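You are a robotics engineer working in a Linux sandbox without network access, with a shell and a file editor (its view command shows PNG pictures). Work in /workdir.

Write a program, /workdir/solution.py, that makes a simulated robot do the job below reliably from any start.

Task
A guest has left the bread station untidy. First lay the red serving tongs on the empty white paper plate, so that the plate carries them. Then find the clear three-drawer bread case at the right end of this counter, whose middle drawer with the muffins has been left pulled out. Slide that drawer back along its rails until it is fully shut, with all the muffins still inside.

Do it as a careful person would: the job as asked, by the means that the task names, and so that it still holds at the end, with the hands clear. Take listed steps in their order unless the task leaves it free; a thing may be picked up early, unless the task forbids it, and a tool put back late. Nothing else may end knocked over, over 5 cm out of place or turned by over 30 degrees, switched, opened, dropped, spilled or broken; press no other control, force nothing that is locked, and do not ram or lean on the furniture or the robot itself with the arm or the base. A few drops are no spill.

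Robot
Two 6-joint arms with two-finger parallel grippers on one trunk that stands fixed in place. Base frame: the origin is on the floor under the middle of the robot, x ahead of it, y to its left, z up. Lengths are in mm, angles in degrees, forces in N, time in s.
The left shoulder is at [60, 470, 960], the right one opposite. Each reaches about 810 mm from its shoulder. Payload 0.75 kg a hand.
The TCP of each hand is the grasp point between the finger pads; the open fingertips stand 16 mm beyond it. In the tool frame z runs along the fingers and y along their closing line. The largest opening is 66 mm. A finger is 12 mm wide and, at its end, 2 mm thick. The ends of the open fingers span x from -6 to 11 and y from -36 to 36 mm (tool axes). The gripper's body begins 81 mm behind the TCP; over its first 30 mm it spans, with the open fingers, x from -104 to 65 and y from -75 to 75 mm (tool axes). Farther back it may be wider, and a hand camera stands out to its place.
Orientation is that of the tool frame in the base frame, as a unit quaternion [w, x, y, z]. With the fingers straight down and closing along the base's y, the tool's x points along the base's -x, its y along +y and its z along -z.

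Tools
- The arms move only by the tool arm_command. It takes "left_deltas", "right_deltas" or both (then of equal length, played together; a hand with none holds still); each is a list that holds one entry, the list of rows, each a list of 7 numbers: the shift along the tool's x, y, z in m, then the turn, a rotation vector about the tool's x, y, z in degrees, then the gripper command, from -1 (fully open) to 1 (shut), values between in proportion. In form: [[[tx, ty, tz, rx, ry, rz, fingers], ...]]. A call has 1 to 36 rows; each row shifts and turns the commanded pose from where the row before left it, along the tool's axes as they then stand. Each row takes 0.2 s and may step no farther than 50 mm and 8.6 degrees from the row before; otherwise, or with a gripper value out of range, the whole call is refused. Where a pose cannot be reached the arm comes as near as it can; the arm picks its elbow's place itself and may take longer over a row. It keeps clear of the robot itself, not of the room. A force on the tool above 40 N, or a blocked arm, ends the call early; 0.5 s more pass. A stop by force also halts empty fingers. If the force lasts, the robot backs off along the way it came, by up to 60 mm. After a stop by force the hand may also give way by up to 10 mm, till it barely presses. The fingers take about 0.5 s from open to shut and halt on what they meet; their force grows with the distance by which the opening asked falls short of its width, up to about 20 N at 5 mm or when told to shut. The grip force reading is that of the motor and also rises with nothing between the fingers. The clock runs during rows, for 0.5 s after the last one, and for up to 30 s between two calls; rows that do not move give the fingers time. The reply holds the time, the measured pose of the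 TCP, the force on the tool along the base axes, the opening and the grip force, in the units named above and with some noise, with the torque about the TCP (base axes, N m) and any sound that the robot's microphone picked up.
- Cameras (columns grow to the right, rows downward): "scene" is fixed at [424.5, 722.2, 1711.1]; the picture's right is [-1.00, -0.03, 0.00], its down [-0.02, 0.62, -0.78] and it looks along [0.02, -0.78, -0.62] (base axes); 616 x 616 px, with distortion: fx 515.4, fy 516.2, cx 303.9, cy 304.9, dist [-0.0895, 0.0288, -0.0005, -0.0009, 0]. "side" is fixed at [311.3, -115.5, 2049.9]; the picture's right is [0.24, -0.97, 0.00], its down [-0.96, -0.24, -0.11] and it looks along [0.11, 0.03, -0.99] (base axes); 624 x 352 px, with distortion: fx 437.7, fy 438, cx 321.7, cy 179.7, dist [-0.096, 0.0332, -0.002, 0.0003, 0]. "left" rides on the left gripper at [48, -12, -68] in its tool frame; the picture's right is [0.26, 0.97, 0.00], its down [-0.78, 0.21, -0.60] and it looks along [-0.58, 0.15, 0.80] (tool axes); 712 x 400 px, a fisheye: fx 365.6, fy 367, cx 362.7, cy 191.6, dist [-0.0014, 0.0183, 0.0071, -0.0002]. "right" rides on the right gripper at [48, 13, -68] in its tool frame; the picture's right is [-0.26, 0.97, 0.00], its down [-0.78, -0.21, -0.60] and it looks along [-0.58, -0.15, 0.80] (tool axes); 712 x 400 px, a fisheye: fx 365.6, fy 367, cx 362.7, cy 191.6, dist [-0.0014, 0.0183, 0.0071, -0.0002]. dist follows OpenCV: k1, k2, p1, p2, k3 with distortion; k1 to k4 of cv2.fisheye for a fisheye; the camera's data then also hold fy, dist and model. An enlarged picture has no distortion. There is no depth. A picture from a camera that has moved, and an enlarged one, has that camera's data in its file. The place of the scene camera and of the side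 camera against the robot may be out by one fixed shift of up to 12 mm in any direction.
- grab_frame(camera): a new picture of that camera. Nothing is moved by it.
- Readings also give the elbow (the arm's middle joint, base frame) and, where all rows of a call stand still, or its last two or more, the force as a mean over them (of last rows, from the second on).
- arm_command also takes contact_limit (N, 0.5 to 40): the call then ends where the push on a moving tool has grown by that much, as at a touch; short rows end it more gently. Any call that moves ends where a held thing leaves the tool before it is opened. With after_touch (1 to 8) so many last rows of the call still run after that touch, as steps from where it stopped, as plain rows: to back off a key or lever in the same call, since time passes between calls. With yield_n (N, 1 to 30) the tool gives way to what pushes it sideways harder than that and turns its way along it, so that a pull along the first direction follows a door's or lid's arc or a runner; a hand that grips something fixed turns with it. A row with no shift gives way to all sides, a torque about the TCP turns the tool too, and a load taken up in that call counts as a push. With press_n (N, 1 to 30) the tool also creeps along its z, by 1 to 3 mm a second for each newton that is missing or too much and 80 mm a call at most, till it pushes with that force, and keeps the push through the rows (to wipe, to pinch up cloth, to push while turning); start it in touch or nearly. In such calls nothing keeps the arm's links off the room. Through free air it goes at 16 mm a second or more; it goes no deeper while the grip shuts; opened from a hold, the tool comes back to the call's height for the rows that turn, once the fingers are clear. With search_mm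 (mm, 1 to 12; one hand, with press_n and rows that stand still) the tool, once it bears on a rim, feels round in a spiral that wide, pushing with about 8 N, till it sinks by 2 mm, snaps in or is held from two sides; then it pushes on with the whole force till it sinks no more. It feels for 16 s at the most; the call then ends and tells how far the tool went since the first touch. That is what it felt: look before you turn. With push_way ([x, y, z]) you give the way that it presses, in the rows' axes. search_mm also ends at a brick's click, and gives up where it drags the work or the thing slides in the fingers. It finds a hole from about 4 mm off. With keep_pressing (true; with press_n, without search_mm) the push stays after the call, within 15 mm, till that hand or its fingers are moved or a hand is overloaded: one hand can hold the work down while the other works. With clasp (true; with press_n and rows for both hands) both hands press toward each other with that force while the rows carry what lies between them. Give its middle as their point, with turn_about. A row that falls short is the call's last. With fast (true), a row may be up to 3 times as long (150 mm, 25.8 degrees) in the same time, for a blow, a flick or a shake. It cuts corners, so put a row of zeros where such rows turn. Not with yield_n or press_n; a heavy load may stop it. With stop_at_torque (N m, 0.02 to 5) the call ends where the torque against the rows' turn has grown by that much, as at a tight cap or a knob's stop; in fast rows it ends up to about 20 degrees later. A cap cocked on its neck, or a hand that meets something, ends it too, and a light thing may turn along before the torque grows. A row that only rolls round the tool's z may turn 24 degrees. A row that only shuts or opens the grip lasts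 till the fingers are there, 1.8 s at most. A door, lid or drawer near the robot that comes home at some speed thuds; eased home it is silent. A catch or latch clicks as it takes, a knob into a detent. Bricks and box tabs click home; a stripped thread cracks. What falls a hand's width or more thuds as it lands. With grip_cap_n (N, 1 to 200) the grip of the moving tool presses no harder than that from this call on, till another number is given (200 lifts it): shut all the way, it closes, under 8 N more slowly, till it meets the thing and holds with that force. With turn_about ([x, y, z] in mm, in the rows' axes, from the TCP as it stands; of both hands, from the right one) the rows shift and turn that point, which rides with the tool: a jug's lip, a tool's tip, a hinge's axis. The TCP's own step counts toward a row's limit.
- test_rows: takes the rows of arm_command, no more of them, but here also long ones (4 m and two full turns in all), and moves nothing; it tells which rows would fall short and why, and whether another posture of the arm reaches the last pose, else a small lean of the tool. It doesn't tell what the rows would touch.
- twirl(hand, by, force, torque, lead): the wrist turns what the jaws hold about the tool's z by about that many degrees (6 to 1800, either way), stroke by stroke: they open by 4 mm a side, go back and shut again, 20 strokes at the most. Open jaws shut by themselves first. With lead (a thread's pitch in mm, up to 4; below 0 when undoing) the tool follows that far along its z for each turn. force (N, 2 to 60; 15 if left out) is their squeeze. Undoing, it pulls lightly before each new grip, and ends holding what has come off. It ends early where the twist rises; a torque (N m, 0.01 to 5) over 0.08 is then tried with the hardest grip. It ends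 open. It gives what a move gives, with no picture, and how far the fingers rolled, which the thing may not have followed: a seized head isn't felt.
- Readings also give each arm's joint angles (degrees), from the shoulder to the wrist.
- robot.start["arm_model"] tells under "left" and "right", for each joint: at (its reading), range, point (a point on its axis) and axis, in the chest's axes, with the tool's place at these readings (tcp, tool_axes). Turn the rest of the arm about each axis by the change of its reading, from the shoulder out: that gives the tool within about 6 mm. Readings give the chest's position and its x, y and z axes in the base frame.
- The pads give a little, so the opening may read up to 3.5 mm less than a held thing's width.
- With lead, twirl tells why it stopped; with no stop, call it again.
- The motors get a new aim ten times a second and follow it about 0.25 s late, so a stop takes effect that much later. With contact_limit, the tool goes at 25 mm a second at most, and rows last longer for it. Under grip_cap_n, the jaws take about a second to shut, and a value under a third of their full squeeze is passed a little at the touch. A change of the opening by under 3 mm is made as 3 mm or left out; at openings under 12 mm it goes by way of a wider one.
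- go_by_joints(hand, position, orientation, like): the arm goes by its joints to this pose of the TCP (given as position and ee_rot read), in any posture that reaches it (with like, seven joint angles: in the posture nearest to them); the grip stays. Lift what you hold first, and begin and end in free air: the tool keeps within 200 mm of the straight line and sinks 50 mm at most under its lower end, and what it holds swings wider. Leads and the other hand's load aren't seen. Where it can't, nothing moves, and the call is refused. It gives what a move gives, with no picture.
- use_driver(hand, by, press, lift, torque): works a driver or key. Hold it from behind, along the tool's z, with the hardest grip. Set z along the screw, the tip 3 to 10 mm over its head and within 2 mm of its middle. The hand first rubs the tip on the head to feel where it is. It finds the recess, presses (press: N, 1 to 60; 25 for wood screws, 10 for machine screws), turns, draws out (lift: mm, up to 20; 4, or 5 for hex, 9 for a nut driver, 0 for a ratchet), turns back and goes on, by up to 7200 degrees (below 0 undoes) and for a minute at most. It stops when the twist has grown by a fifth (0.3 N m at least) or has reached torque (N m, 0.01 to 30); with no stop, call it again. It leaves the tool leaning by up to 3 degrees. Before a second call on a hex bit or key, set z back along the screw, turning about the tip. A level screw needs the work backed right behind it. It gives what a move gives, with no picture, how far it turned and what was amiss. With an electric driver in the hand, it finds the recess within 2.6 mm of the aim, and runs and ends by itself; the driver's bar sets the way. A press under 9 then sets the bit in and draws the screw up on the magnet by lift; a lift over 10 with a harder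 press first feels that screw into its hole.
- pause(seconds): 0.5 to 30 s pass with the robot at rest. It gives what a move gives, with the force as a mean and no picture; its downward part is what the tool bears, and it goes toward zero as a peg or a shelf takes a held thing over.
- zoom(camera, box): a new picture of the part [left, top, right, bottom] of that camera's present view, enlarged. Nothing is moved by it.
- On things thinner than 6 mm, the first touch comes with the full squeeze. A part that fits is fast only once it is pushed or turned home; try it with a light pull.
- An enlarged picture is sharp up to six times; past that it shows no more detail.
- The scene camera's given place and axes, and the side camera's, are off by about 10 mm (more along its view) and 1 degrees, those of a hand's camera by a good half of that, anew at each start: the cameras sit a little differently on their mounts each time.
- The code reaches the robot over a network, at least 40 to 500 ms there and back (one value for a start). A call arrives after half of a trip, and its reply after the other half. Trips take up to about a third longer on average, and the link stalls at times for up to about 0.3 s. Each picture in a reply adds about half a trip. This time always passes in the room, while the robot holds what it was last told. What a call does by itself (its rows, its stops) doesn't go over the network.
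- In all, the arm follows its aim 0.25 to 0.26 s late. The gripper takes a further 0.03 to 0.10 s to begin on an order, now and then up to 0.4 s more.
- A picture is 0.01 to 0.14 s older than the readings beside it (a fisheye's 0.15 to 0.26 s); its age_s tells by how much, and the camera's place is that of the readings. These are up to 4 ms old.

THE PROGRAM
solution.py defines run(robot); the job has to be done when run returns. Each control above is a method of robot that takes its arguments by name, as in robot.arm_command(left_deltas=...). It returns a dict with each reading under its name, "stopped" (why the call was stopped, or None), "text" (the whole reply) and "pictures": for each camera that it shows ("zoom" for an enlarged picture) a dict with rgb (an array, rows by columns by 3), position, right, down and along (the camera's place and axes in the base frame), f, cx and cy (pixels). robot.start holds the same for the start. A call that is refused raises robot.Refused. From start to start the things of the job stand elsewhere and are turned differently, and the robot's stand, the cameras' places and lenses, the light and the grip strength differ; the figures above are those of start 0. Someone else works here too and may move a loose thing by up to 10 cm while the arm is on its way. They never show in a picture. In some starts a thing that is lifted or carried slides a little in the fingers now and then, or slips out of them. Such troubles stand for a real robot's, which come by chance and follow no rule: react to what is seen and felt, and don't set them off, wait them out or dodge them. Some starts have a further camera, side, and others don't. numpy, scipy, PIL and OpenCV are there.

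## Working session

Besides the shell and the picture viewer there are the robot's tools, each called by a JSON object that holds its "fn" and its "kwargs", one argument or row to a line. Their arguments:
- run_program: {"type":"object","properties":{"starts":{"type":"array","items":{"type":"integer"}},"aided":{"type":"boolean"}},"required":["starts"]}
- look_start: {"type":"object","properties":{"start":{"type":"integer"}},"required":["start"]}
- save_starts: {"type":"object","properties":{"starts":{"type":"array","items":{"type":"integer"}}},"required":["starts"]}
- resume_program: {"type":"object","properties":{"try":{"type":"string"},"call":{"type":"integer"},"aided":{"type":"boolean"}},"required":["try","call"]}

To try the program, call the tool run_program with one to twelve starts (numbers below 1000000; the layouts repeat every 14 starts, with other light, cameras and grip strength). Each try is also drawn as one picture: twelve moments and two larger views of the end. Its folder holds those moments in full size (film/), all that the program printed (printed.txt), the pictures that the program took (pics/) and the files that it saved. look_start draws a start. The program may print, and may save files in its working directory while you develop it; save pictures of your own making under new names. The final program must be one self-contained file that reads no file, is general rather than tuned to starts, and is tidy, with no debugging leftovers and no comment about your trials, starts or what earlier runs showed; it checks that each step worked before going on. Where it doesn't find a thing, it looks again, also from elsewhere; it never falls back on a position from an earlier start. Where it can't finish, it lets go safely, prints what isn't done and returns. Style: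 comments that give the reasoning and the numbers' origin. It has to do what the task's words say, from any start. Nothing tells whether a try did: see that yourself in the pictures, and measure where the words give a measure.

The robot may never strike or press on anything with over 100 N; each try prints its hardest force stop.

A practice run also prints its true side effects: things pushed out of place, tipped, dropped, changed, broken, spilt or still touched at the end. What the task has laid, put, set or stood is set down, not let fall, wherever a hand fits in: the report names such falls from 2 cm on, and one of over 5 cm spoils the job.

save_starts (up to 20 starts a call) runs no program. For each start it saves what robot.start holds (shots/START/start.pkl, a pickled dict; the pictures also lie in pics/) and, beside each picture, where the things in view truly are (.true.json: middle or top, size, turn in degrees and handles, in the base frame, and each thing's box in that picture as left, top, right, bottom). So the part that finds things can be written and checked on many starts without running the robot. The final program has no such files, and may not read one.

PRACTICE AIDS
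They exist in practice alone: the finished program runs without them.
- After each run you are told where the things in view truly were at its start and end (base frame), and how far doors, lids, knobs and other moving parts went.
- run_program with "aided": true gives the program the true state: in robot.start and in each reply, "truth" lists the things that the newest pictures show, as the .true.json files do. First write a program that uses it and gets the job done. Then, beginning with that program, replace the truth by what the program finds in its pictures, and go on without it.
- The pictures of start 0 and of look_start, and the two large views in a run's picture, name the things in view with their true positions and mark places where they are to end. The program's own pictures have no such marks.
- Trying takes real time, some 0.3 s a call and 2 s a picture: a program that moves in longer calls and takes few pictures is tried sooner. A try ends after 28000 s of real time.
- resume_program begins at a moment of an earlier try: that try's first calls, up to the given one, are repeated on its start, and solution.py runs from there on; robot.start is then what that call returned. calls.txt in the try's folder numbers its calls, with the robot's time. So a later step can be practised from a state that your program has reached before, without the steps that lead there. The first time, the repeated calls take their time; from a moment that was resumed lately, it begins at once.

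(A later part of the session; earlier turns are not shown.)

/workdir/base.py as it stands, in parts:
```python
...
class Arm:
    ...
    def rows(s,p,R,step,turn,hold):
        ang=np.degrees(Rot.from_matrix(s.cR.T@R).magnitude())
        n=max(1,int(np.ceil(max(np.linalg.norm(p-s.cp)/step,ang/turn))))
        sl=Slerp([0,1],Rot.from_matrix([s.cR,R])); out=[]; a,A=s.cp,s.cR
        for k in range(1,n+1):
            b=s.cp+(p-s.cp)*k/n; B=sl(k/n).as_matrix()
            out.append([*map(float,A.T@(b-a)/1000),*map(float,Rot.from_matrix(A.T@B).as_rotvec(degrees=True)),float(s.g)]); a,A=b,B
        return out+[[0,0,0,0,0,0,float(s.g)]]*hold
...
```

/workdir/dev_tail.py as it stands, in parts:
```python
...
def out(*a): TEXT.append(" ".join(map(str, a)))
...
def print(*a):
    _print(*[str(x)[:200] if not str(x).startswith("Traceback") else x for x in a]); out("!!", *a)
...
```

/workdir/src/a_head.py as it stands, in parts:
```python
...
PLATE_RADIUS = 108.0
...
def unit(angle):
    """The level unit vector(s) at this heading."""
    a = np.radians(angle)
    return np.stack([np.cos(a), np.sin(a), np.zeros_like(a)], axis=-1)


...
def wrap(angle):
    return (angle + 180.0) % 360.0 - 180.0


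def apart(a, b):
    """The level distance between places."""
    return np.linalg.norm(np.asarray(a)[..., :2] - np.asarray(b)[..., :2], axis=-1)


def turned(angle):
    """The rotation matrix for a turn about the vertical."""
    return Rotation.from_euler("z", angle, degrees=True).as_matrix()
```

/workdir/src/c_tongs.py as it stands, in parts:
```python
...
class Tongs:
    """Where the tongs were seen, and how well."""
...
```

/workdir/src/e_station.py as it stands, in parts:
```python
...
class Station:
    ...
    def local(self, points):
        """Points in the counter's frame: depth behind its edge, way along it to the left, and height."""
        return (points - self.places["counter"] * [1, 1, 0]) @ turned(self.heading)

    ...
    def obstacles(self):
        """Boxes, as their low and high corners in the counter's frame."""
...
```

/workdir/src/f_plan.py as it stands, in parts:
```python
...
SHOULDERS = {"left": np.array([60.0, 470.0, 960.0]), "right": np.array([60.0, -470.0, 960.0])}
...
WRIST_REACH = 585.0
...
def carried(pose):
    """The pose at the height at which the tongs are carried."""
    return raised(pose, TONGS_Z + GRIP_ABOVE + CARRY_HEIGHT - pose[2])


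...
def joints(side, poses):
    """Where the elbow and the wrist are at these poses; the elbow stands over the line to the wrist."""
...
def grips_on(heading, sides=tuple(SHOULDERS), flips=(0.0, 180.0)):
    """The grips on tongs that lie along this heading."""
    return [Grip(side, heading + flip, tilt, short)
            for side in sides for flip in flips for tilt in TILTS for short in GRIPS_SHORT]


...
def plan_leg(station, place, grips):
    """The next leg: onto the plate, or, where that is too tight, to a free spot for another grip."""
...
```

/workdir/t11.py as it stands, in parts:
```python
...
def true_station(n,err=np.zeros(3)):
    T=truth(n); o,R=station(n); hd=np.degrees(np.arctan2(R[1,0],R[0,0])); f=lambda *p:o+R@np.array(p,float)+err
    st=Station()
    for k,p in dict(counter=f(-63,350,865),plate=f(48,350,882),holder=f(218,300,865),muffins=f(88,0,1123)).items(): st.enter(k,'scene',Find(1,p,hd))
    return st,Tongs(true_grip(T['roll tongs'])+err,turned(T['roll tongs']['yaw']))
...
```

```bash
cd /workdir && grep -v "^## best" runs/008_start7/trace.txt | cut -c1-170 | sed -n 150,400p | grep -v " pic " | head -210
```

```text
!! Trying again: the fingers stand on something.
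112 t256 l 10 [532.2  84.4 926.3] F [ 2. -1. -8.] w 65.5  
113 t262 l 25 [ 217.2  286.7 1155.6] F [ 6. -9.  4.] w 65.5  
114 t270 l 36 [  57.9  711.3 1149.6] F [ 1. -8. -4.] w 65.5  
115 t271 l 1 [  56.4  712.  1149. ] F [ 2. -4. -3.] w 65.5  
## tongs 0.95 1.00 [567.3 103.2 878.6] -160.57 off 286.96
118 t285 l 36 [ 229.  309. 1156.] F [ -4.   6. -10.] w 65.5  
119 t286 l 1 [ 228.6  308.5 1156.1] F [-3.  5. -9.] w 65.5  
120 t290 l 19 [ 471.7   74.7 1001.8] F [-15.  25.  -7.] w 65.5  
## hand 0 0.99 0.42 [560.2  88.6 862.2] -158.12 [ 2.2 -6.7  0.1] (0.85 [ 3.1 -3.8 -7.8])
## tie scene (0.96 0.79 -2.64 [-10.5  -6.9   0.2]) [16.8 34.4  0. ]
## plan [left plate=0 cost 3.15 margin 4 short 17 start [544.  82. 867.  22.  37.] end [459.  -4. 885.   0.]] [left plate=0 cost 3.15 margin 4 short 17 start [544.  82. 8
123 t298 l 6 [453.2  44.1 984.3] F [-16.  29.  -7.] w 65.5  
## hand 0 0.99 0.49 [552.9  89.8 862.1] -158.19 [ 4.9 -5.2  0.2] (0.85 [ 3.1 -3.8 -7.8])
125 t301 l 8 [498.1  64.9 940.4] F [ 4. -7.  7.] w 65.5  
## hand 1 0.99 0.50 [550.5  88.1 868.9] -157.65 [ 4.7 -4.7  0.2] (0.85 [ 3.1 -3.8 -7.8])
127 t304 l 7 [534.4  83.8 909.3] F [-21.  22.  -1.] w 65.5  
## hand 2 1.00 0.49 [551.4  87.  873.1] -157.67 [ 4.6 -4.1  0.2] (0.85 [ 3.1 -3.8 -7.8])
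129 t306 l 5 [538.   79.2 896.1] F [-2.  2.  5.] w 65.5  
130 t307 l 2 [538.5  78.6 893.6] F [ 4. -6.  7.] w 65.5  
131 t308 l 2 [538.7  78.  888.9] F [ 4. -7.  6.] w 65.5  
132 t309 l 2 [538.8  78.  885.3] F [ 5. -6.  6.] w 65.5  
133 t310 l 2 [539.2  77.7 882.3] F [ 5. -7.  6.] w 65.5  
134 t311 l 2 [538.5  78.3 878.1] F [ 5. -8.  8.] w 65.5  
@@ bottom pose [538.5  78.3 878.1  23.1  37.2  -1. ] lead [  0.9   0.7 -12.   -0.7  -0.2   1.2] w 65.5
135 t313 l 4 [538.6  78.  877.6] F [ 0. -2.  4.] w 11.0 T[563, 89, 880] y-169 t1 f864 
@@ gripped pose [538.6  78.  877.6  23.3  37.3  -1.2] lead [  0.8   1.  -11.5  -0.9  -0.2   1.4] w 11.0
136 t316 l 11 [537.4  79.  935.8] F [-17.  20.  -7.] w 11.0 T[562, 92, 939] y-170 t4 f920 
137 t318 l 6 [538.2  79.1 922.8] F [ 23. -28.   0.] w 11.0 T[563, 92, 926] y-169 t3 f907 
@@ lifted pose [538.2  79.1 922.8  21.7  36.5   1.5] lead [ 2.4 -1.1 19.8  1.6  1.1 -2.5] w 11.0
## tie scene (0.95 0.89 -2.63 [-7.3 -6.9  0.3]) [ 6.3 27.5  0. ]
## carry [left plate=0 cost 2.89 margin 4 short 15 start [538.  79. 878.  22.  37.] end [453. -10. 885.   0.]]
140 t322 l 3 [538.4  79.1 926.1] F [-7.  7. -0.] w 11.0 T[563, 92, 930] y-170 t3 f912 ['stopped in row 3 (left hand): the force on the tool passed its limit at 40 N (the 
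141 t325 l 8 [538.9  78.7 926.8] F [-20.  24.  -6.] w 11.0 T[564, 91, 930] y-170 t2 f913 ['stopped in row 8 (left hand): the force on the tool passed its limit at 40 N (t
142 t327 l 10 [540.   77.  929.1] F [ 25. -30.   0.] w 11.0 T[565, 89, 933] y-170 t2 f916 
143 t329 l 5 [538.1  77.  928.7] F [-20.  24.  -6.] w 11.0 T[563, 89, 932] y-170 t2 f916 ['stopped in row 3 (left hand): the force on the tool passed its limit at 40 N (t
144 t331 l 11 [530.5  71.2 931.9] F [-21.  26.  -6.] w 11.0 T[556, 82, 935] y-173 t3 f919 ['stopped in row 10 (left hand): the force on the tool passed its limit at 40 N 
145 t335 l 15 [528.8  69.5 932.5] F [-22.  27.  -4.] w 11.0 T[555, 80, 936] y-173 t2 f919 ['stopped in row 15 (left hand): the force on the tool passed its limit at 40 N 
!! Trying again: the left arm was stopped in row 15 (left hand): the force on the tool passed its limit at 40 N (the readings are from after the stop); the commanded pose
146 t336 l 2 [529.6  70.  929.1] F [-11.  12.   0.] w 11.0 T[555, 81, 932] y-172 t2 f916 
147 t337 l 2 [530.7  68.6 928. ] F [ 5. -6.  5.] w 11.0 T[556, 79, 931] y-172 t2 f915 
148 t338 l 2 [530.8  68.7 925. ] F [ 4. -7.  6.] w 11.0 T[556, 79, 928] y-172 t2 f912 
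149 t340 l 2 [530.4  68.8 921.6] F [ 5. -6.  6.] w 11.0 T[556, 80, 925] y-172 t2 f908 
150 t341 l 2 [530.9  68.6 916.9] F [ 4. -6.  6.] w 11.0 T[556, 79, 920] y-172 t2 f903 
151 t342 l 2 [530.7  68.7 913.2] F [ 3. -5.  5.] w 11.0 T[556, 79, 916] y-172 t2 f900 
152 t343 l 2 [531.2  68.6 909.4] F [ 5. -6.  5.] w 11.0 T[557, 79, 912] y-173 t2 f896 
153 t344 l 2 [530.7  69.2 904. ] F [ 4. -6.  6.] w 11.0 T[556, 79, 907] y-173 t2 f890 
154 t345 l 2 [530.4  69.6 900.1] F [ 5. -7.  5.] w 11.0 T[556, 80, 903] y-173 t2 f887 
155 t347 l 2 [530.9  69.6 896.7] F [ 4. -5.  5.] w 11.0 T[557, 80, 900] y-173 t2 f883 
156 t348 l 2 [531.3  69.4 893.2] F [ 3. -6.  6.] w 11.0 T[557, 79, 896] y-173 t2 f880 
157 t349 l 2 [531.3  69.3 889.2] F [ 4. -6.  6.] w 11.0 T[557, 79, 892] y-173 t2 f876 
158 t350 l 2 [531.6  68.8 884.6] F [ 4. -7.  5.] w 11.0 T[557, 79, 888] y-173 t2 f871 
159 t351 l 2 [531.6  69.4 881.5] F [ 5. -6.  6.] w 11.0 T[557, 79, 884] y-173 t2 f868 
160 t352 l 2 [531.7  68.7 878. ] F [ 4. -7.  6.] w 11.0 T[557, 78, 881] y-173 t1 f865 
161 t353 l 2 [532.3  69.  877.3] F [  6. -12.  10.] w 11.0 T[558, 79, 880] y-173 t1 f864 
162 t354 l 2 [533.   68.5 877.2] F [ 5. -9. 12.] w 11.0 T[559, 78, 880] y-173 t1 f865 
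163 t356 l 2 [533.   68.5 877.2] F [-12.  13.   4.] w 11.0  
164 t357 l 4 [533.3  69.5 877.3] F [-17.  19.   4.] w 24.0 T[559, 74, 881] y-171 t2 f864 
165 t359 l 4 [533.4  70.3 877.4] F [-7.  7.  6.] w 36.2 T[560, 69, 880] y-169 t1 f865 
166 t361 l 4 [533.8  72.2 878.2] F [-18.  20.   6.] w 65.2 T[560, 67, 880] y-167 t0 f865 
167 t364 l 11 [523.3  72.5 909.8] F [ 2.  0. -8.] w 66.0  
168 t370 l 26 [ 211.1  282.3 1148. ] F [ 3. -3. -7.] w 66.0  
169 t377 l 34 [  53.8  708.  1147.4] F [  2. -11. -13.] w 66.0  
## tongs 0.95 1.00 [545.3  75.8 879.2] -166.51 off 273.01
172 t391 l 36 [ 220.3  298.7 1153.8] F [ -6.   8. -11.] w 66.0  
173 t392 l 1 [ 220.2  298.3 1154.3] F [ -6.   8. -13.] w 66.0  
174 t396 l 19 [451.6  58.5 999.9] F [-14.  24.  -7.] w 66.0  
## hand 0 0.99 0.47 [560.8  76.7 857.6] -163.69 [ 4.7 -6.1  0.3] (0.85 [ 3.1 -3.8 -7.8])
## tie scene (0.97 0.79 -2.61 [11.5 11.1 -0.1]) [-1.  20.6  0. ]
## plan [left plate=0 cost 3.10 margin 8 short 17 start [545.  72. 863.  16.  37.] end [463.   2. 885.  -0.]] [left plate=0 cost 3.10 margin 8 short 17 start [545.  72. 8
177 t405 l 10 [504.1  56.3 931.9] F [-18.  23.  -2.] w 66.0  
## hand 1 0.99 0.48 [546.2  73.5 870.4] -163.16 [ 4.9 -4.3  0.2] (0.85 [ 3.1 -3.8 -7.8])
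179 t408 l 5 [530.6  69.4 914.2] F [-20.  23.  -1.] w 66.0  
## hand 2 1.00 0.48 [548.6  73.2 873. ] -163.19 [ 5.7 -4.2  0.2] (0.85 [ 3.1 -3.8 -7.8])
181 t410 l 5 [533.9  65.8 897. ] F [ 1. -2.  5.] w 66.0  
182 t411 l 2 [533.8  65.7 894.2] F [ 4. -6.  7.] w 66.0  
183 t412 l 2 [533.9  65.8 889.9] F [ 3. -7.  6.] w 66.0  
184 t413 l 2 [533.9  65.7 885.7] F [-2. -2.  4.] w 66.0  
185 t414 l 2 [534.7  65.  882.5] F [ 5. -6.  6.] w 66.0  
186 t415 l 2 [534.3  65.8 879.2] F [ 4. -6.  5.] w 66.0  
@@ bottom pose [534.3  65.8 879.2  17.2  37.3  -0.8] lead [-3.7  0.1 -8.1 -0.8 -0.5  0.6] w 66.0
187 t417 l 4 [534.8  65.9 878. ] F [ 12. -20.  11.] w 11.0 T[560, 74, 880] y-175 t1 f864 
@@ gripped pose [534.8  65.9 878.   17.7  37.7  -1.2] lead [-4.2  0.  -6.9 -1.3 -0.9  1. ] w 11.0
188 t420 l 11 [533.5  68.8 922.3] F [-9. 11. -9.] w 11.0 T[559, 79, 925] y-175 t5 f904 
@@ lifted pose [533.5  68.8 922.3  14.8  35.6   2.7] lead [-2.9 -2.9 20.7  0.7  0.5 -1.8] w 11.0
## tie scene (0.94 0.89 -1.57 [-10.4 -11.    0.6]) [10.5 31.7  0. ]
## carry [left plate=0 cost 2.50 margin 10 short 15 start [534.  69. 877.  15.  37.] end [454. -10. 885.   0.]]
191 t424 l 4 [533.   67.9 923.9] F [ 24. -30.  -1.] w 11.0 T[559, 76, 926] y-177 t3 f908 
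192 t426 l 6 [509.3  44.  929.4] F [ 22. -29.  -1.] w 11.0 T[537, 50, 932] y178 t2 f915 
193 t428 l 6 [481.8  17.8 931.2] F [ 19. -29.  -2.] w 11.0 T[510, 20, 934] y173 t3 f917 
194 t430 l 6 [454.2 -11.1 935.3] F [ 12. -22.  -1.] w 11.0 T[483, -11, 937] y168 t2 f921 
@@ carried pose [454.2 -11.1 935.3   0.3  37.1  -0.5] lead [-6.1 -3.4 20.9  0.3  0.7 -2.2] w 11.0
## tie scene (0.95 0.89 -4.99 [0.8 2.1 0.3]) [ 0.1 20.7  0. ]
## carry [left plate=0 cost 2.22 margin 16 short 15 start [454. -11. 890.   0.  37.] end [455.  -7. 885.  -0.]]
197 t435 l 8 [454.6 -12.7 918.7] F [  7. -13.   4.] w 11.0 T[483, -13, 921] y167 t1 f904 
198 t436 l 2 [454.3 -11.7 914.2] F [  7. -14.   3.] w 11.0 T[482, -13, 916] y167 t1 f899 
199 t437 l 2 [454.6 -12.  913.7] F [ 4. -6.  3.] w 11.0 T[483, -13, 916] y167 t1 f898 
200 t438 l 2 [454.3 -11.8 910.9] F [ 6. -9.  4.] w 11.0 T[482, -13, 913] y167 t1 f895 
201 t439 l 2 [454.  -12.2 908.3] F [ 4. -8.  5.] w 11.0 T[482, -13, 910] y167 t1 f893 
202 t440 l 2 [454.4 -12.3 907.2] F [ 3. -7.  4.] w 11.0 T[482, -14, 909] y167 t1 f891 
203 t442 l 2 [454.8 -12.8 905.1] F [ 3. -5.  5.] w 11.0 T[483, -14, 907] y167 t1 f889 
204 t443 l 2 [454.3 -11.9 900.6] F [ 4. -5.  5.] w 11.0 T[482, -13, 903] y167 t1 f884 
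205 t444 l 2 [454.6 -12.2 897.6] F [ 3. -5.  6.] w 11.0 T[482, -14, 900] y167 t1 f881 
206 t445 l 2 [454.8 -13.  893. ] F [ 1. -3.  6.] w 11.0 T[483, -15, 895] y167 t1 f877 
207 t446 l 2 [454.6 -12.6 887.5] F [ 0. -0.  4.] w 11.0 T[482, -14, 889] y167 t1 f871 
208 t447 l 2 [454.7 -12.7 884.4] F [ 3. -5.  5.] w 11.0 T[482, -15, 886] y167 t1 f868 
209 t448 l 2 [455.1 -13.4 880.1] F [ 2. -5.  4.] w 11.0 T[483, -15, 882] y167 t1 f864 
210 t450 l 2 [455.6 -13.4 878. ] F [  5. -10.   7.] w 11.0 T[483, -15, 880] y167 t1 f861 
211 t451 l 2 [455.6 -13.7 878. ] F [ 2. -6.  8.] w 11.0 T[483, -16, 880] y167 t1 f861 
212 t452 l 2 [455.6 -13.7 878. ] F [-8. 14.  2.] w 11.0 T[483, -16, 880] y166 t1 f861 
@@ down pose [455.6 -13.7 878.    1.3  38.7  -3.1] lead [-7.5 -0.8 -4.2 -0.7 -0.9  0.4] w 11.0
213 t453 l 4 [455.8 -13.5 878.1] F [ 3. -3.  5.] w 24.0 T[481, -20, 882] y169 t5 f851 
214 t455 l 4 [455.9 -13.5 878.2] F [ 1. -2.  4.] w 36.5 T[480, -25, 882] y172 t5 f852 
215 t456 l 4 [456.2 -12.5 878.3] F [-8. 12.  6.] w 64.8 T[480, -28, 877] y174 t2 f856 
@@ opened pose [456.2 -12.5 878.3   1.4  38.6  -3.1] lead [-8.1 -2.  -4.5 -0.8 -0.9  0.4] w 64.8
216 t459 l 11 [446.8  -9.8 910.6] F [ -0.   4. -10.] w 65.5  
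217 t465 l 25 [ 177.7  257.1 1147.7] F [  2.  -0. -11.] w 65.5  
218 t473 l 36 [ 130.6  695.2 1147.2] F [-1. -4. -6.] w 65.5  
219 t475 l 6 [  54.5  706.1 1146. ] F [  3. -10.  -9.] w 65.5  
## tongs 0.95 1.00 [468.9 -10.3 879.5] 173.50 off 183.79
222 t482 r 17 [ 192.3 -269.  1151.7] F [  0.  -3. -10.] w 66.0  
223 t487 r 19 [368.5  -0.9 990.7] F [ -4. -10.  -0.] w 66.0  
## hand 0 0.99 0.52 [470.1 -23.2 867.1] 173.59 [-4.8 -0.8 -0. ] (0.83 [-1.6 -2.8 -4.7])
## tie scene (0.97 0.79 0.36 [ 0.6 -5.9  0. ]) [ 0.9 22.7  0. ]
## plan [right plate=1 cost 1.01 margin 14 short 0 start [470. -23. 872.  -6.  37.] end [ 487. -193.  899.   20.]] [right plate=1 cost 1.01 margin 14 short 0 start [470. 
226 t492 r 9 [427.9 -15.4 947.6] F [2. 6. 6.] w 66.0  
227 t493 r 3 [429.5 -17.6 942.7] F [1. 6. 6.] w 66.0  
## hand 1 0.99 0.43 [467.9 -24.1 871.7] 173.51 [-4.8 -0.7 -0. ] (0.83 [-1.6 -2.8 -4.7])
229 t495 r 6 [465.7 -27.8 908. ] F [-14. -20.  -1.] w 66.0  
230 t497 r 3 [468.5 -22.6 914.5] F [-15. -23.  -2.] w 66.0  
## hand 2 1.00 0.44 [465.6 -24.4 874.3] 173.26 [-4.5 -0.6 -0. ] (0.83 [-1.6 -2.8 -4.7])
232 t499 r 5 [467.9 -24.2 898.4] F [3. 6. 6.] w 66.0  
233 t500 r 2 [467.3 -24.7 895.3] F [4. 5. 6.] w 66.0  
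234 t501 r 2 [467.4 -24.7 891.2] F [3. 6. 5.] w 66.0  
235 t502 r 2 [467.  -25.2 885.7] F [-2. -4.  4.] w 66.0  
236 t503 r 2 [467.8 -25.4 881.5] F [-0. -1.  6.] w 66.0  
237 t504 r 2 [468.2 -24.7 880.9] F [4. 9. 9.] w 65.2  
@@ bottom pose [468.2 -24.7 880.9  -7.6  37.7   1. ] lead [ 2.8  0.1  1.9 -0.1  0.1  0.2] w 65.2
238 t506 r 4 [467.3 -23.4 880.6] F [-1. -2.  5.] w 11.8 T[483, -14, 877] y166 t2 f856 
@@ gripped pose [467.3 -23.4 880.6  -7.4  37.6   1.1] lead [ 3.7 -1.2  2.2 -0.3  0.3  0.2] w 11.8
239 t509 r 10 [464.2 -27.6 912. ] F [ -4.  -7. -10.] w 11.8 T[479, -19, 907] y166 t5 f888 
240 t511 r 5 [467.  -22.9 921.3] F [ 0.  2. -8.] w 11.8 T[482, -14, 916] y166 t3 f896 
@@ lifted pose [467.  -22.9 921.3  -6.2  36.5  -0.8] lead [ 7.1  2.5 37.9 -2.8  2.4  4.6] w 11.8
## tie scene (0.95 0.79 -0.93 [-4.5 -6.1  0.4]) [ 1.5 16.9  0. ]
## carry [right plate=1 cost 1.14 margin 12 short -2 start [467. -23. 875.  -6.  37.] end [ 486. -201.  899.   20.]]
243 t514 r 3 [468.5 -21.2 930.3] F [16. 28. -2.] w 11.8 T[484, -12, 926] y167 t3 f904 
244 t516 r 6 [471.7 -57.  934.7] F [13. 21. -3.] w 11.8 T[487, -47, 930] y172 t2 f909 
245 t517 r 6 [475.6 -93.  932.7] F [14. 19. -3.] w 11.8 T[489, -82, 927] y177 t2 f906 
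246 t519 r 6 [ 477.6 -129.2  931.8] F [14. 16. -4.] w 11.8 T[490, -117, 925] y-177 t2 f906 
247 t521 r 6 [ 481.4 -165.9  931.7] F [14. 14. -4.] w 11.8 T[491, -153, 924] y-172 t2 f905 
248 t523 r 6 [ 485.8 -201.9  933.8] F [14. 11. -4.] w 11.8 T[493, -187, 925] y-167 t1 f908 
@@ carried pose [ 485.8 -201.9  933.8   19.3   36.7    1.1] lead [ 4.4 -1.  20.  -0.3  2.7  0.6] w 11.8
## tie scene (0.95 0.83 1.78 [ 0.8 -4.1 -0.2]) [-3.  10.8  0. ]
## carry [right plate=1 cost 1.16 margin 13 short -2 start [ 486. -202.  887.   19.   37.] end [ 485. -203.  899.   20.]]
251 t526 r 5 [ 487.1 -201.7  931.1] F [5. 5. 4.] w 11.8 T[495, -187, 922] y-166 t2 f902 
252 t527 r 2 [ 487.3 -201.8  930.4] F [4. 3. 5.] w 11.8 T[495, -187, 922] y-166 t2 f900 
253 t528 r 2 [ 487.7 -202.   928.2] F [2. 3. 6.] w 11.8 T[495, -187, 920] y-167 t2 f898 
254 t529 r 2 [ 487.2 -202.3  923.7] F [3. 2. 7.] w 11.8 T[495, -187, 915] y-167 t2 f893 
255 t530 r 2 [ 487.8 -202.1  919.7] F [3. 2. 6.] w 11.8 T[496, -187, 911] y-167 t2 f889 
256 t532 r 2 [ 487.2 -202.5  915.3] F [3. 3. 6.] w 11.8 T[495, -187, 907] y-167 t3 f885 
257 t533 r 2 [ 487.2 -202.   911. ] F [3. 2. 6.] w 11.8 T[495, -187, 903] y-166 t3 f880 
258 t534 r 2 [ 487.9 -201.8  908.8] F [3. 1. 7.] w 11.8 T[496, -187, 900] y-167 t3 f878 P[491, -200, 877] 
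259 t535 r 2 [ 488.6 -201.5  906.6] F [3. 3. 8.] w 11.8 T[497, -186, 898] y-166 t1 f880 P[492, -200, 875] 
260 t536 r 2 [ 488.5 -201.2  904.8] F [ 3.  4. 10.] w 11.8 T[497, -186, 896] y-166 t1 f881 P[491, -200, 873] 
261 t537 r 2 [ 489.  -201.   904.5] F [-1. -1. 13.] w 11.8 P[492, -199, 873] 
262 t538 r 2 [ 489.  -201.1  904.5] F [-4. -4.  4.] w 11.8  
@@ down pose [ 489.  -201.1  904.5   19.1   39.7    2.1] lead [ 1.2 -1.8  0.  -0.1 -0.3 -0.3] w 11.8
263 t540 r 4 [ 489.2 -201.7  904.5] F [-1. -1.  1.] w 23.8 T[498, -191, 897] y-163 t0 f882 P[491, -198, 873] 
264 t542 r 4 [ 489.2 -202.   904.4] F [-0. -2. -1.] w 35.2 T[499, -197, 897] y-160 t0 f882 P[491, -197, 873] 
265 t544 r 4 [ 489.3 -202.1  904.4] F [2. 2. 2.] w 66.0 T[499, -200, 896] y-159 t6 f874 P[491, -198, 873] 
@@ opened pose [ 489.3 -202.1  904.4   18.9   39.7    2.1] lead [ 0.9 -0.8  0.1  0.1 -0.2 -0.4] w 66.0
266 t547 r 10 [ 476.8 -207.7  939.3] F [ -0.  -2. -10.] w 66.0  
267 t552 r 18 [ 250.8 -327.  1153.9] F [ -8.  -6. -14.] w 66.0  
268 t554 r 10 [ 298.4 -468.9 1153.3] F [-10.   1. -12.] w 66.0  
## tongs 0.96 1.00 [ 489.2 -217.2  879.8] -158.45 off 9.48
271 t560 r 10 [ 367.1 -528.8 1134. ] F [10. -4.  8.] w 66.0  
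272 t562 r 4 [ 366.7 -529.8 1133.5] F [8. 0. 1.] w 0.0  
273 t564 r 6 [ 386.8 -529.7 1152.3] F [-10.   0.  -7.] w 0.0  
274 t565 r 3 [ 390.9 -531.4 1149.6] F [-0. -2.  8.] w 0.0  
@@ prepush pose [ 390.9 -531.4 1149.6   -3.5   66.1   -0.7] lead [ 0.9 -0.6  0.1 -0.4  0.2  0.1] w 0.0
275 t566 r 4 [ 398.9 -532.3 1141.9] F [ -9.   3. -10.] w 0.0  
276 t568 r 4 [ 409.1 -531.6 1139.3] F [-12.   1.  -6.] w 0.0  
277 t570 r 4 [ 419.1 -533.  1140.5] F [-12.   2.  -5.] w 0.0  
278 t571 r 4 [ 429.1 -532.  1140.7] F [-12.   2.  -7.] w 0.0  
279 t573 r 4 [ 438.8 -533.1 1140.9] F [-14.   3.  -9.] w 0.0 D140.3 
280 t574 r 4 [ 447.4 -535.  1140.9] F [-15.   3.  -6.] w 0.0 D131.5 
281 t576 r 4 [ 458.2 -536.3 1141. ] F [-15.   1.  -7.] w 0.0 D120.6 
282 t577 r 4 [ 468.4 -537.1 1141.1] F [-15.   1.  -6.] w 0.0 D110.4 
283 t579 r 4 [ 478.5 -537.8 1141. ] F [-16.   3.  -5.] w 0.0 D100.2 
284 t580 r 4 [ 488.6 -538.5 1141. ] F [-16.   1.  -6.] w 0.0 D90.1 
285 t582 r 4 [ 497.9 -539.3 1141.2] F [-17.   2.  -8.] w 0.0 D80.6 
286 t583 r 4 [ 508.  -539.9 1141.1] F [-16.   2.  -4.] w 0.0 D70.7 
287 t585 r 4 [ 517.  -540.6 1140.7] F [-16.   0.  -4.] w 0.0 D61.6 
288 t586 r 4 [ 528.2 -541.4 1140.2] F [-17.   3.  -7.] w 0.0 D50.2 
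289 t588 r 4 [ 538.6 -541.8 1140.7] F [-17.   1.  -8.] w 0.0 D40.1 
290 t589 r 2 [ 542.1 -542.1 1140.7] F [-16.   2.  -8.] w 0.0 D36.5 
291 t590 r 2 [ 545.  -542.3 1140.6] F [-17.   1.  -7.] w 0.0 D33.5 
292 t591 r 2 [ 547.7 -542.1 1140.6] F [-18.   1.  -5.] w 0.0 D31.0 
293 t593 r 2 [ 551.4 -540.7 1140.9] F [-17.   4.  -8.] w 0.0 D27.3 
294 t594 r 2 [ 554.2 -541.1 1141.1] F [-18.   4.  -9.] w 0.0 D24.5 
295 t595 r 2 [ 557.8 -541.  1141. ] F [-17.   4.  -9.] w 0.0 D21.1 
296 t596 r 3 [ 560.4 -541.4 1140.9] F [-16.   5.  -5.] w 0.0 D18.6 
297 t598 r 2 [ 562.9 -541.5 1140.9] F [-16.   2.  -5.] w 0.0 D15.8 
298 t599 r 2 [ 566.  -542.1 1141.1] F [-19.   5.  -8.] w 0.0 D12.7 
299 t600 r 2 [ 568.6 -542.4 1141.1] F [-17.   5.  -9.] w 0.0 D9.9 
300 t601 r 2 [ 571.9 -543.1 1141.1] F [-17.   5.  -5.] w 0.0 D6.5 
301 t602 r 2 [ 575.9 -545.4 1142. ] F [-17.   4.  -8.] w 0.0 D2.4 
302 t603 r 2 [ 577.3 -545.9 1141.6] F [-16.   3.  -4.] w 0.0 D0.8 ['heard: click']
303 t604 r 2 [ 578.6 -546.3 1141.2] F [-23.   5.  -4.] w 0.0 D-0.0 
304 t606 r 2 [ 579.2 -546.1 1140.7] F [-36.   7.  -7.] w 0.0  
```

```bash
cd /workdir && cat > t15.py <<'EOF'
from t11 import *
def moved(n,rng):
    st,t=true_station(n)
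    for _ in range(1000):
        p=t.place+rng.uniform(50,100)*unit(rng.uniform(0,360)); h=t.heading+rng.uniform(-35,35)
        ax=p+np.linspace(-125,150,12)[:,None]*unit(h); w=np.linspace(10,38,12)
        loc=st.local(ax)
        if (loc[:,0]-w).min()<-15: continue
        if (apart(ax,st.places['plate'])-w).min()<PLATE_RADIUS: continue
        if any((np.linalg.norm(np.maximum(np.maximum(lo-loc,loc-hi),0),axis=-1)-w).min()<0 for lo,hi in st.obstacles()): continue
        return st,Tongs(p,turned(h))
    return st,t
if __name__=='__main__':
  for n in map(int,sys.argv[2:]):
    rng=np.random.default_rng(n); st,t=true_station(n); out=[]
    for k in range(int(sys.argv[1])):
        st,m=moved(n,rng); L=plan_leg(st,m.place,grips_on(m.heading))
        reach=WRIST_REACH-np.linalg.norm(joints(L.grip.side,carried(L.start))[1]-SHOULDERS[L.grip.side])
        out.append('%s%d/%d'%('' if L.onto_plate else 'r',L.margin,reach))
    print(n,st.local(t.place)[:2],'%.0f'%wrap(t.heading-st.heading),' '.join(out),flush=True)
EOF
export OMP_NUM_THREADS=1 OPENBLAS_NUM_THREADS=1
(time python3 t15.py 10 0 1 2 3 4 5 6 > o1.txt) 2>&1 | grep real & python3 t15.py 10 7 8 9 10 11 12 13 > o2.txt; wait; cat o1.txt o2.txt; python3 t11.py
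```

```text
real	1m39.016s
0 [124. 265.] -164 r10/39 r10/32 0/44 1/65 2/91 3/89 r10/34 1/100 4/118 4/111
1 [135. 186.] 20 31/89 3/106 23/84 4/117 4/99 19/83 1/57 3/95 19/81 10/123
2 [153. 197.] 175 9/47 10/110 11/120 10/112 10/98 10/100 6/52 2/63 10/97 10/64
3 [ 81. 325.] -36 18/250 14/249 11/195 20/179 27/158 19/170 26/194 28/187 22/256 27/183
4 [115. 299.] -106 22/100 17/74 22/155 22/140 10/189 22/94 r-7/19 13/72 22/155 22/178
5 [ 95. 267.] 61 17/54 r-18/5 12/101 7/186 21/143 7/198 r-25/0 2/37 7/172 13/158
6 [152. 276.] 34 12/105 6/102 13/109 6/85 30/136 21/75 30/146 6/64 6/164 19/124
7 [132. 212.] 179 r-4/-5 r10/8 r-19/-16 r10/42 r9/42 r10/38 -25/-26 r10/44 r10/40 r2/1
8 [146. 219.] 153 10/165 10/130 10/148 10/106 10/146 10/117 10/83 15/165 10/74 10/114
9 [ 99. 278.] -38 20/81 22/100 28/149 26/122 20/223 22/130 15/124 23/170 28/173 17/136
10 [121. 254.] 137 10/71 10/58 13/69 13/140 17/141 13/83 10/80 13/48 13/131 13/153
11 [104. 223.] 53 30/124 28/120 10/214 30/132 10/203 4/103 30/165 11/81 7/78 12/81
12 [132. 236.] -33 24/214 20/153 24/207 15/237 20/234 24/198 24/226 24/146 24/211 24/210
13 [ 64. 290.] -98 14/132 14/100 10/193 3/50 0/36 14/139 10/174 10/202 14/57 14/140
0 left plate=1 cost 1.18 margin 6 tilt 37 short 0 off 0 [533. 264. 885.  15.] [483. 172. -70.] [516.  -1. 899. -70.] g 65 w 6 e 20 0.6s
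1 left plate=1 cost 1.25 margin 2 tilt 26 short 0 off 0 [511. 205. 885.  24.] [454. 136. -60.] [498.  18. 899. -60.] g 49 w 2 e 18 3.6s
2 left plate=1 cost 1.50 margin 10 tilt 37 short 17 off 10 [592. 201. 885.  -6.] [530. 141. -60.] [551.  27. 899. -60.] g 63 w 10 e 17 0.6s
3 left plate=1 cost 0.85 margin 17 tilt 32 short 0 off 10 [430. 279. 882. -36.] [449.  58. -70.] [457. -37. 899. -70.] g 17 w 24 e 22 0.5s
4 left plate=1 cost 0.57 margin 22 tilt 32 short 0 off 0 [ 497.  286.  885. -108.] [ 497.  286. -108.] [481. -13. 899. -70.] g 30 w 24 e 22 0.5s
5 left plate=1 cost 1.49 margin 17 tilt 37 short 0 off 20 [ 494.  225.  885. -116.] [506.  52. -77.] [512. -23. 899. -60.] g 17 w 18 e 17 0.5s
6 left plate=1 cost 1.42 margin 3 tilt 32 short 0 off 0 [501. 301. 885.  40.] [435. 196.  -6.] [490.  22. 899. -90.] g 48 w 3 e 16 3.6s
7 left plate=0 cost 2.59 margin 9 tilt 37 short 17 off 179 [513.  11. 885.  -6.] [471. -12.  -2.] [453. -23. 885.  -0.] g 15 w 10 e 9 3.2s
   -> right plate=1 cost 0.79 margin 11 tilt 32 short 0 off 0 [470. -23. 885.  -0.] [ 485. -147.   30.] [ 492. -200.  899.   30.] g 28 w 18 e 11
8 left plate=1 cost 0.92 margin 10 tilt 32 short 0 off 0 [524. 194. 885. -27.] [453. 117. -60.] [488. -25. 899. -60.] g 45 w 10 e 14 0.6s
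9 left plate=1 cost 0.35 margin 27 tilt 26 short 0 off 0 [471. 307. 885. -38.] [446. 210. -70.] [482.  29. 899. -70.] g 55 w 27 e 29 0.5s
10 left plate=1 cost 1.43 margin 13 tilt 37 short 17 off 10 [514. 193. 885. -48.] [503. 109. -70.] [482. -47. 899. -70.] g 36 w 15 e 13 0.5s
11 left plate=1 cost 0.41 margin 25 tilt 20 short 0 off 0 [ 452.  261.  885. -123.] [ 459.  183. -104.] [473.  38. 899. -70.] g 33 w 26 e 25 0.5s
12 left plate=1 cost 0.78 margin 10 tilt 32 short 0 off 0 [497. 244. 885. -26.] [500. 161. -60.] [506.   7. 899. -60.] g 30 w 10 e 25 0.5s
13 left plate=1 cost 1.02 margin 15 tilt 37 short 0 off 10 [481. 271. 885. -98.] [481. 271. -98.] [524. -10. 899. -60.] g 50 w 15 e 15 0.5s
```

```bash
cd /workdir && cat > t16.py <<'EOF'
import re,glob,sys
for f in sorted(glob.glob(sys.argv[1]+'*/trace.txt')):
    on=False
    for l in open(f):
        if l.startswith('@@ gripped'): on=True; g=float(re.search(r'pose \[([^\]]*)\]',l).group(1).split()[2]); rows=[]
        if on:
            m=re.search(r'^\s*\d+ t\d+ \w \d+ \[([^\]]*)\].*T\[\S+ \S+ (\d+)\] y\S+ t(\d+) f(\d+)',l)
            if m: rows.append('%.0f:%s/%s'%(float(m.group(1).split()[2])-900,int(m.group(2))-880,int(m.group(4))-865))
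        if on and (l.startswith('@@ carried') or l.startswith('!!')): on=False; print(f.split('/')[1],'grip %.0f'%g,' '.join(rows))
EOF
python3 t16.py runs/008
```

```text
008_start10 grip 884 27:41/39 40:56/50 33:49/44 30:45/41 29:44/42 29:44/42 29:42/39
008_start11 grip 882 28:47/43 36:55/54 36:55/53 35:54/52 30:48/48 30:48/48 29:47/46 30:48/47
008_start12 grip 887 35:49/41 48:60/52 33:46/39 31:44/37 32:46/40 30:45/38 29:43/36 29:43/37 29:43/36 29:42/37
008_start13 grip 888 32:45/42 34:46/44 32:44/41 41:52/50 28:40/36 30:41/37 28:38/34 30:40/35 29:39/34
008_start2 grip 893 25:31/28 38:45/42 42:48/41 35:41/34 38:46/37 46:57/43 28:38/27 29:37/29 29:37/29
008_start5 grip 876 18:42/39 34:59/57 29:54/53 30:55/55 28:53/52 31:54/46 45:68/58 30:51/44 27:48/42 30:49/45
008_start6 grip 886 32:46/44 38:53/50 38:53/50 38:53/50 30:45/43 38:54/48 29:45/41 30:46/42 30:47/42 29:46/42 29:46/42 29:46/42
008_start7 grip 877 15:39/36 16:39/34 9:33/28 17:40/36
008_start7 grip 878 36:59/55 23:46/42 26:50/47 27:50/48 29:53/51 29:52/51 32:55/54 32:56/54
008_start7 grip 878 22:45/39 24:46/43 29:52/50 31:54/52 35:57/56
008_start7 grip 881 12:27/23 21:36/31 30:46/39 35:50/44 33:47/41 32:45/41 32:44/40 34:45/43
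008_start8 grip 883 23:41/34 32:51/44 33:51/45 32:48/45 31:47/44 30:44/40 44:59/54 28:43/39 29:43/40 30:44/41
008_start9 grip 886 32:47/42 40:52/49 39:51/48 30:43/41 31:44/42 30:43/41 29:43/41 30:43/42 29:42/40
```

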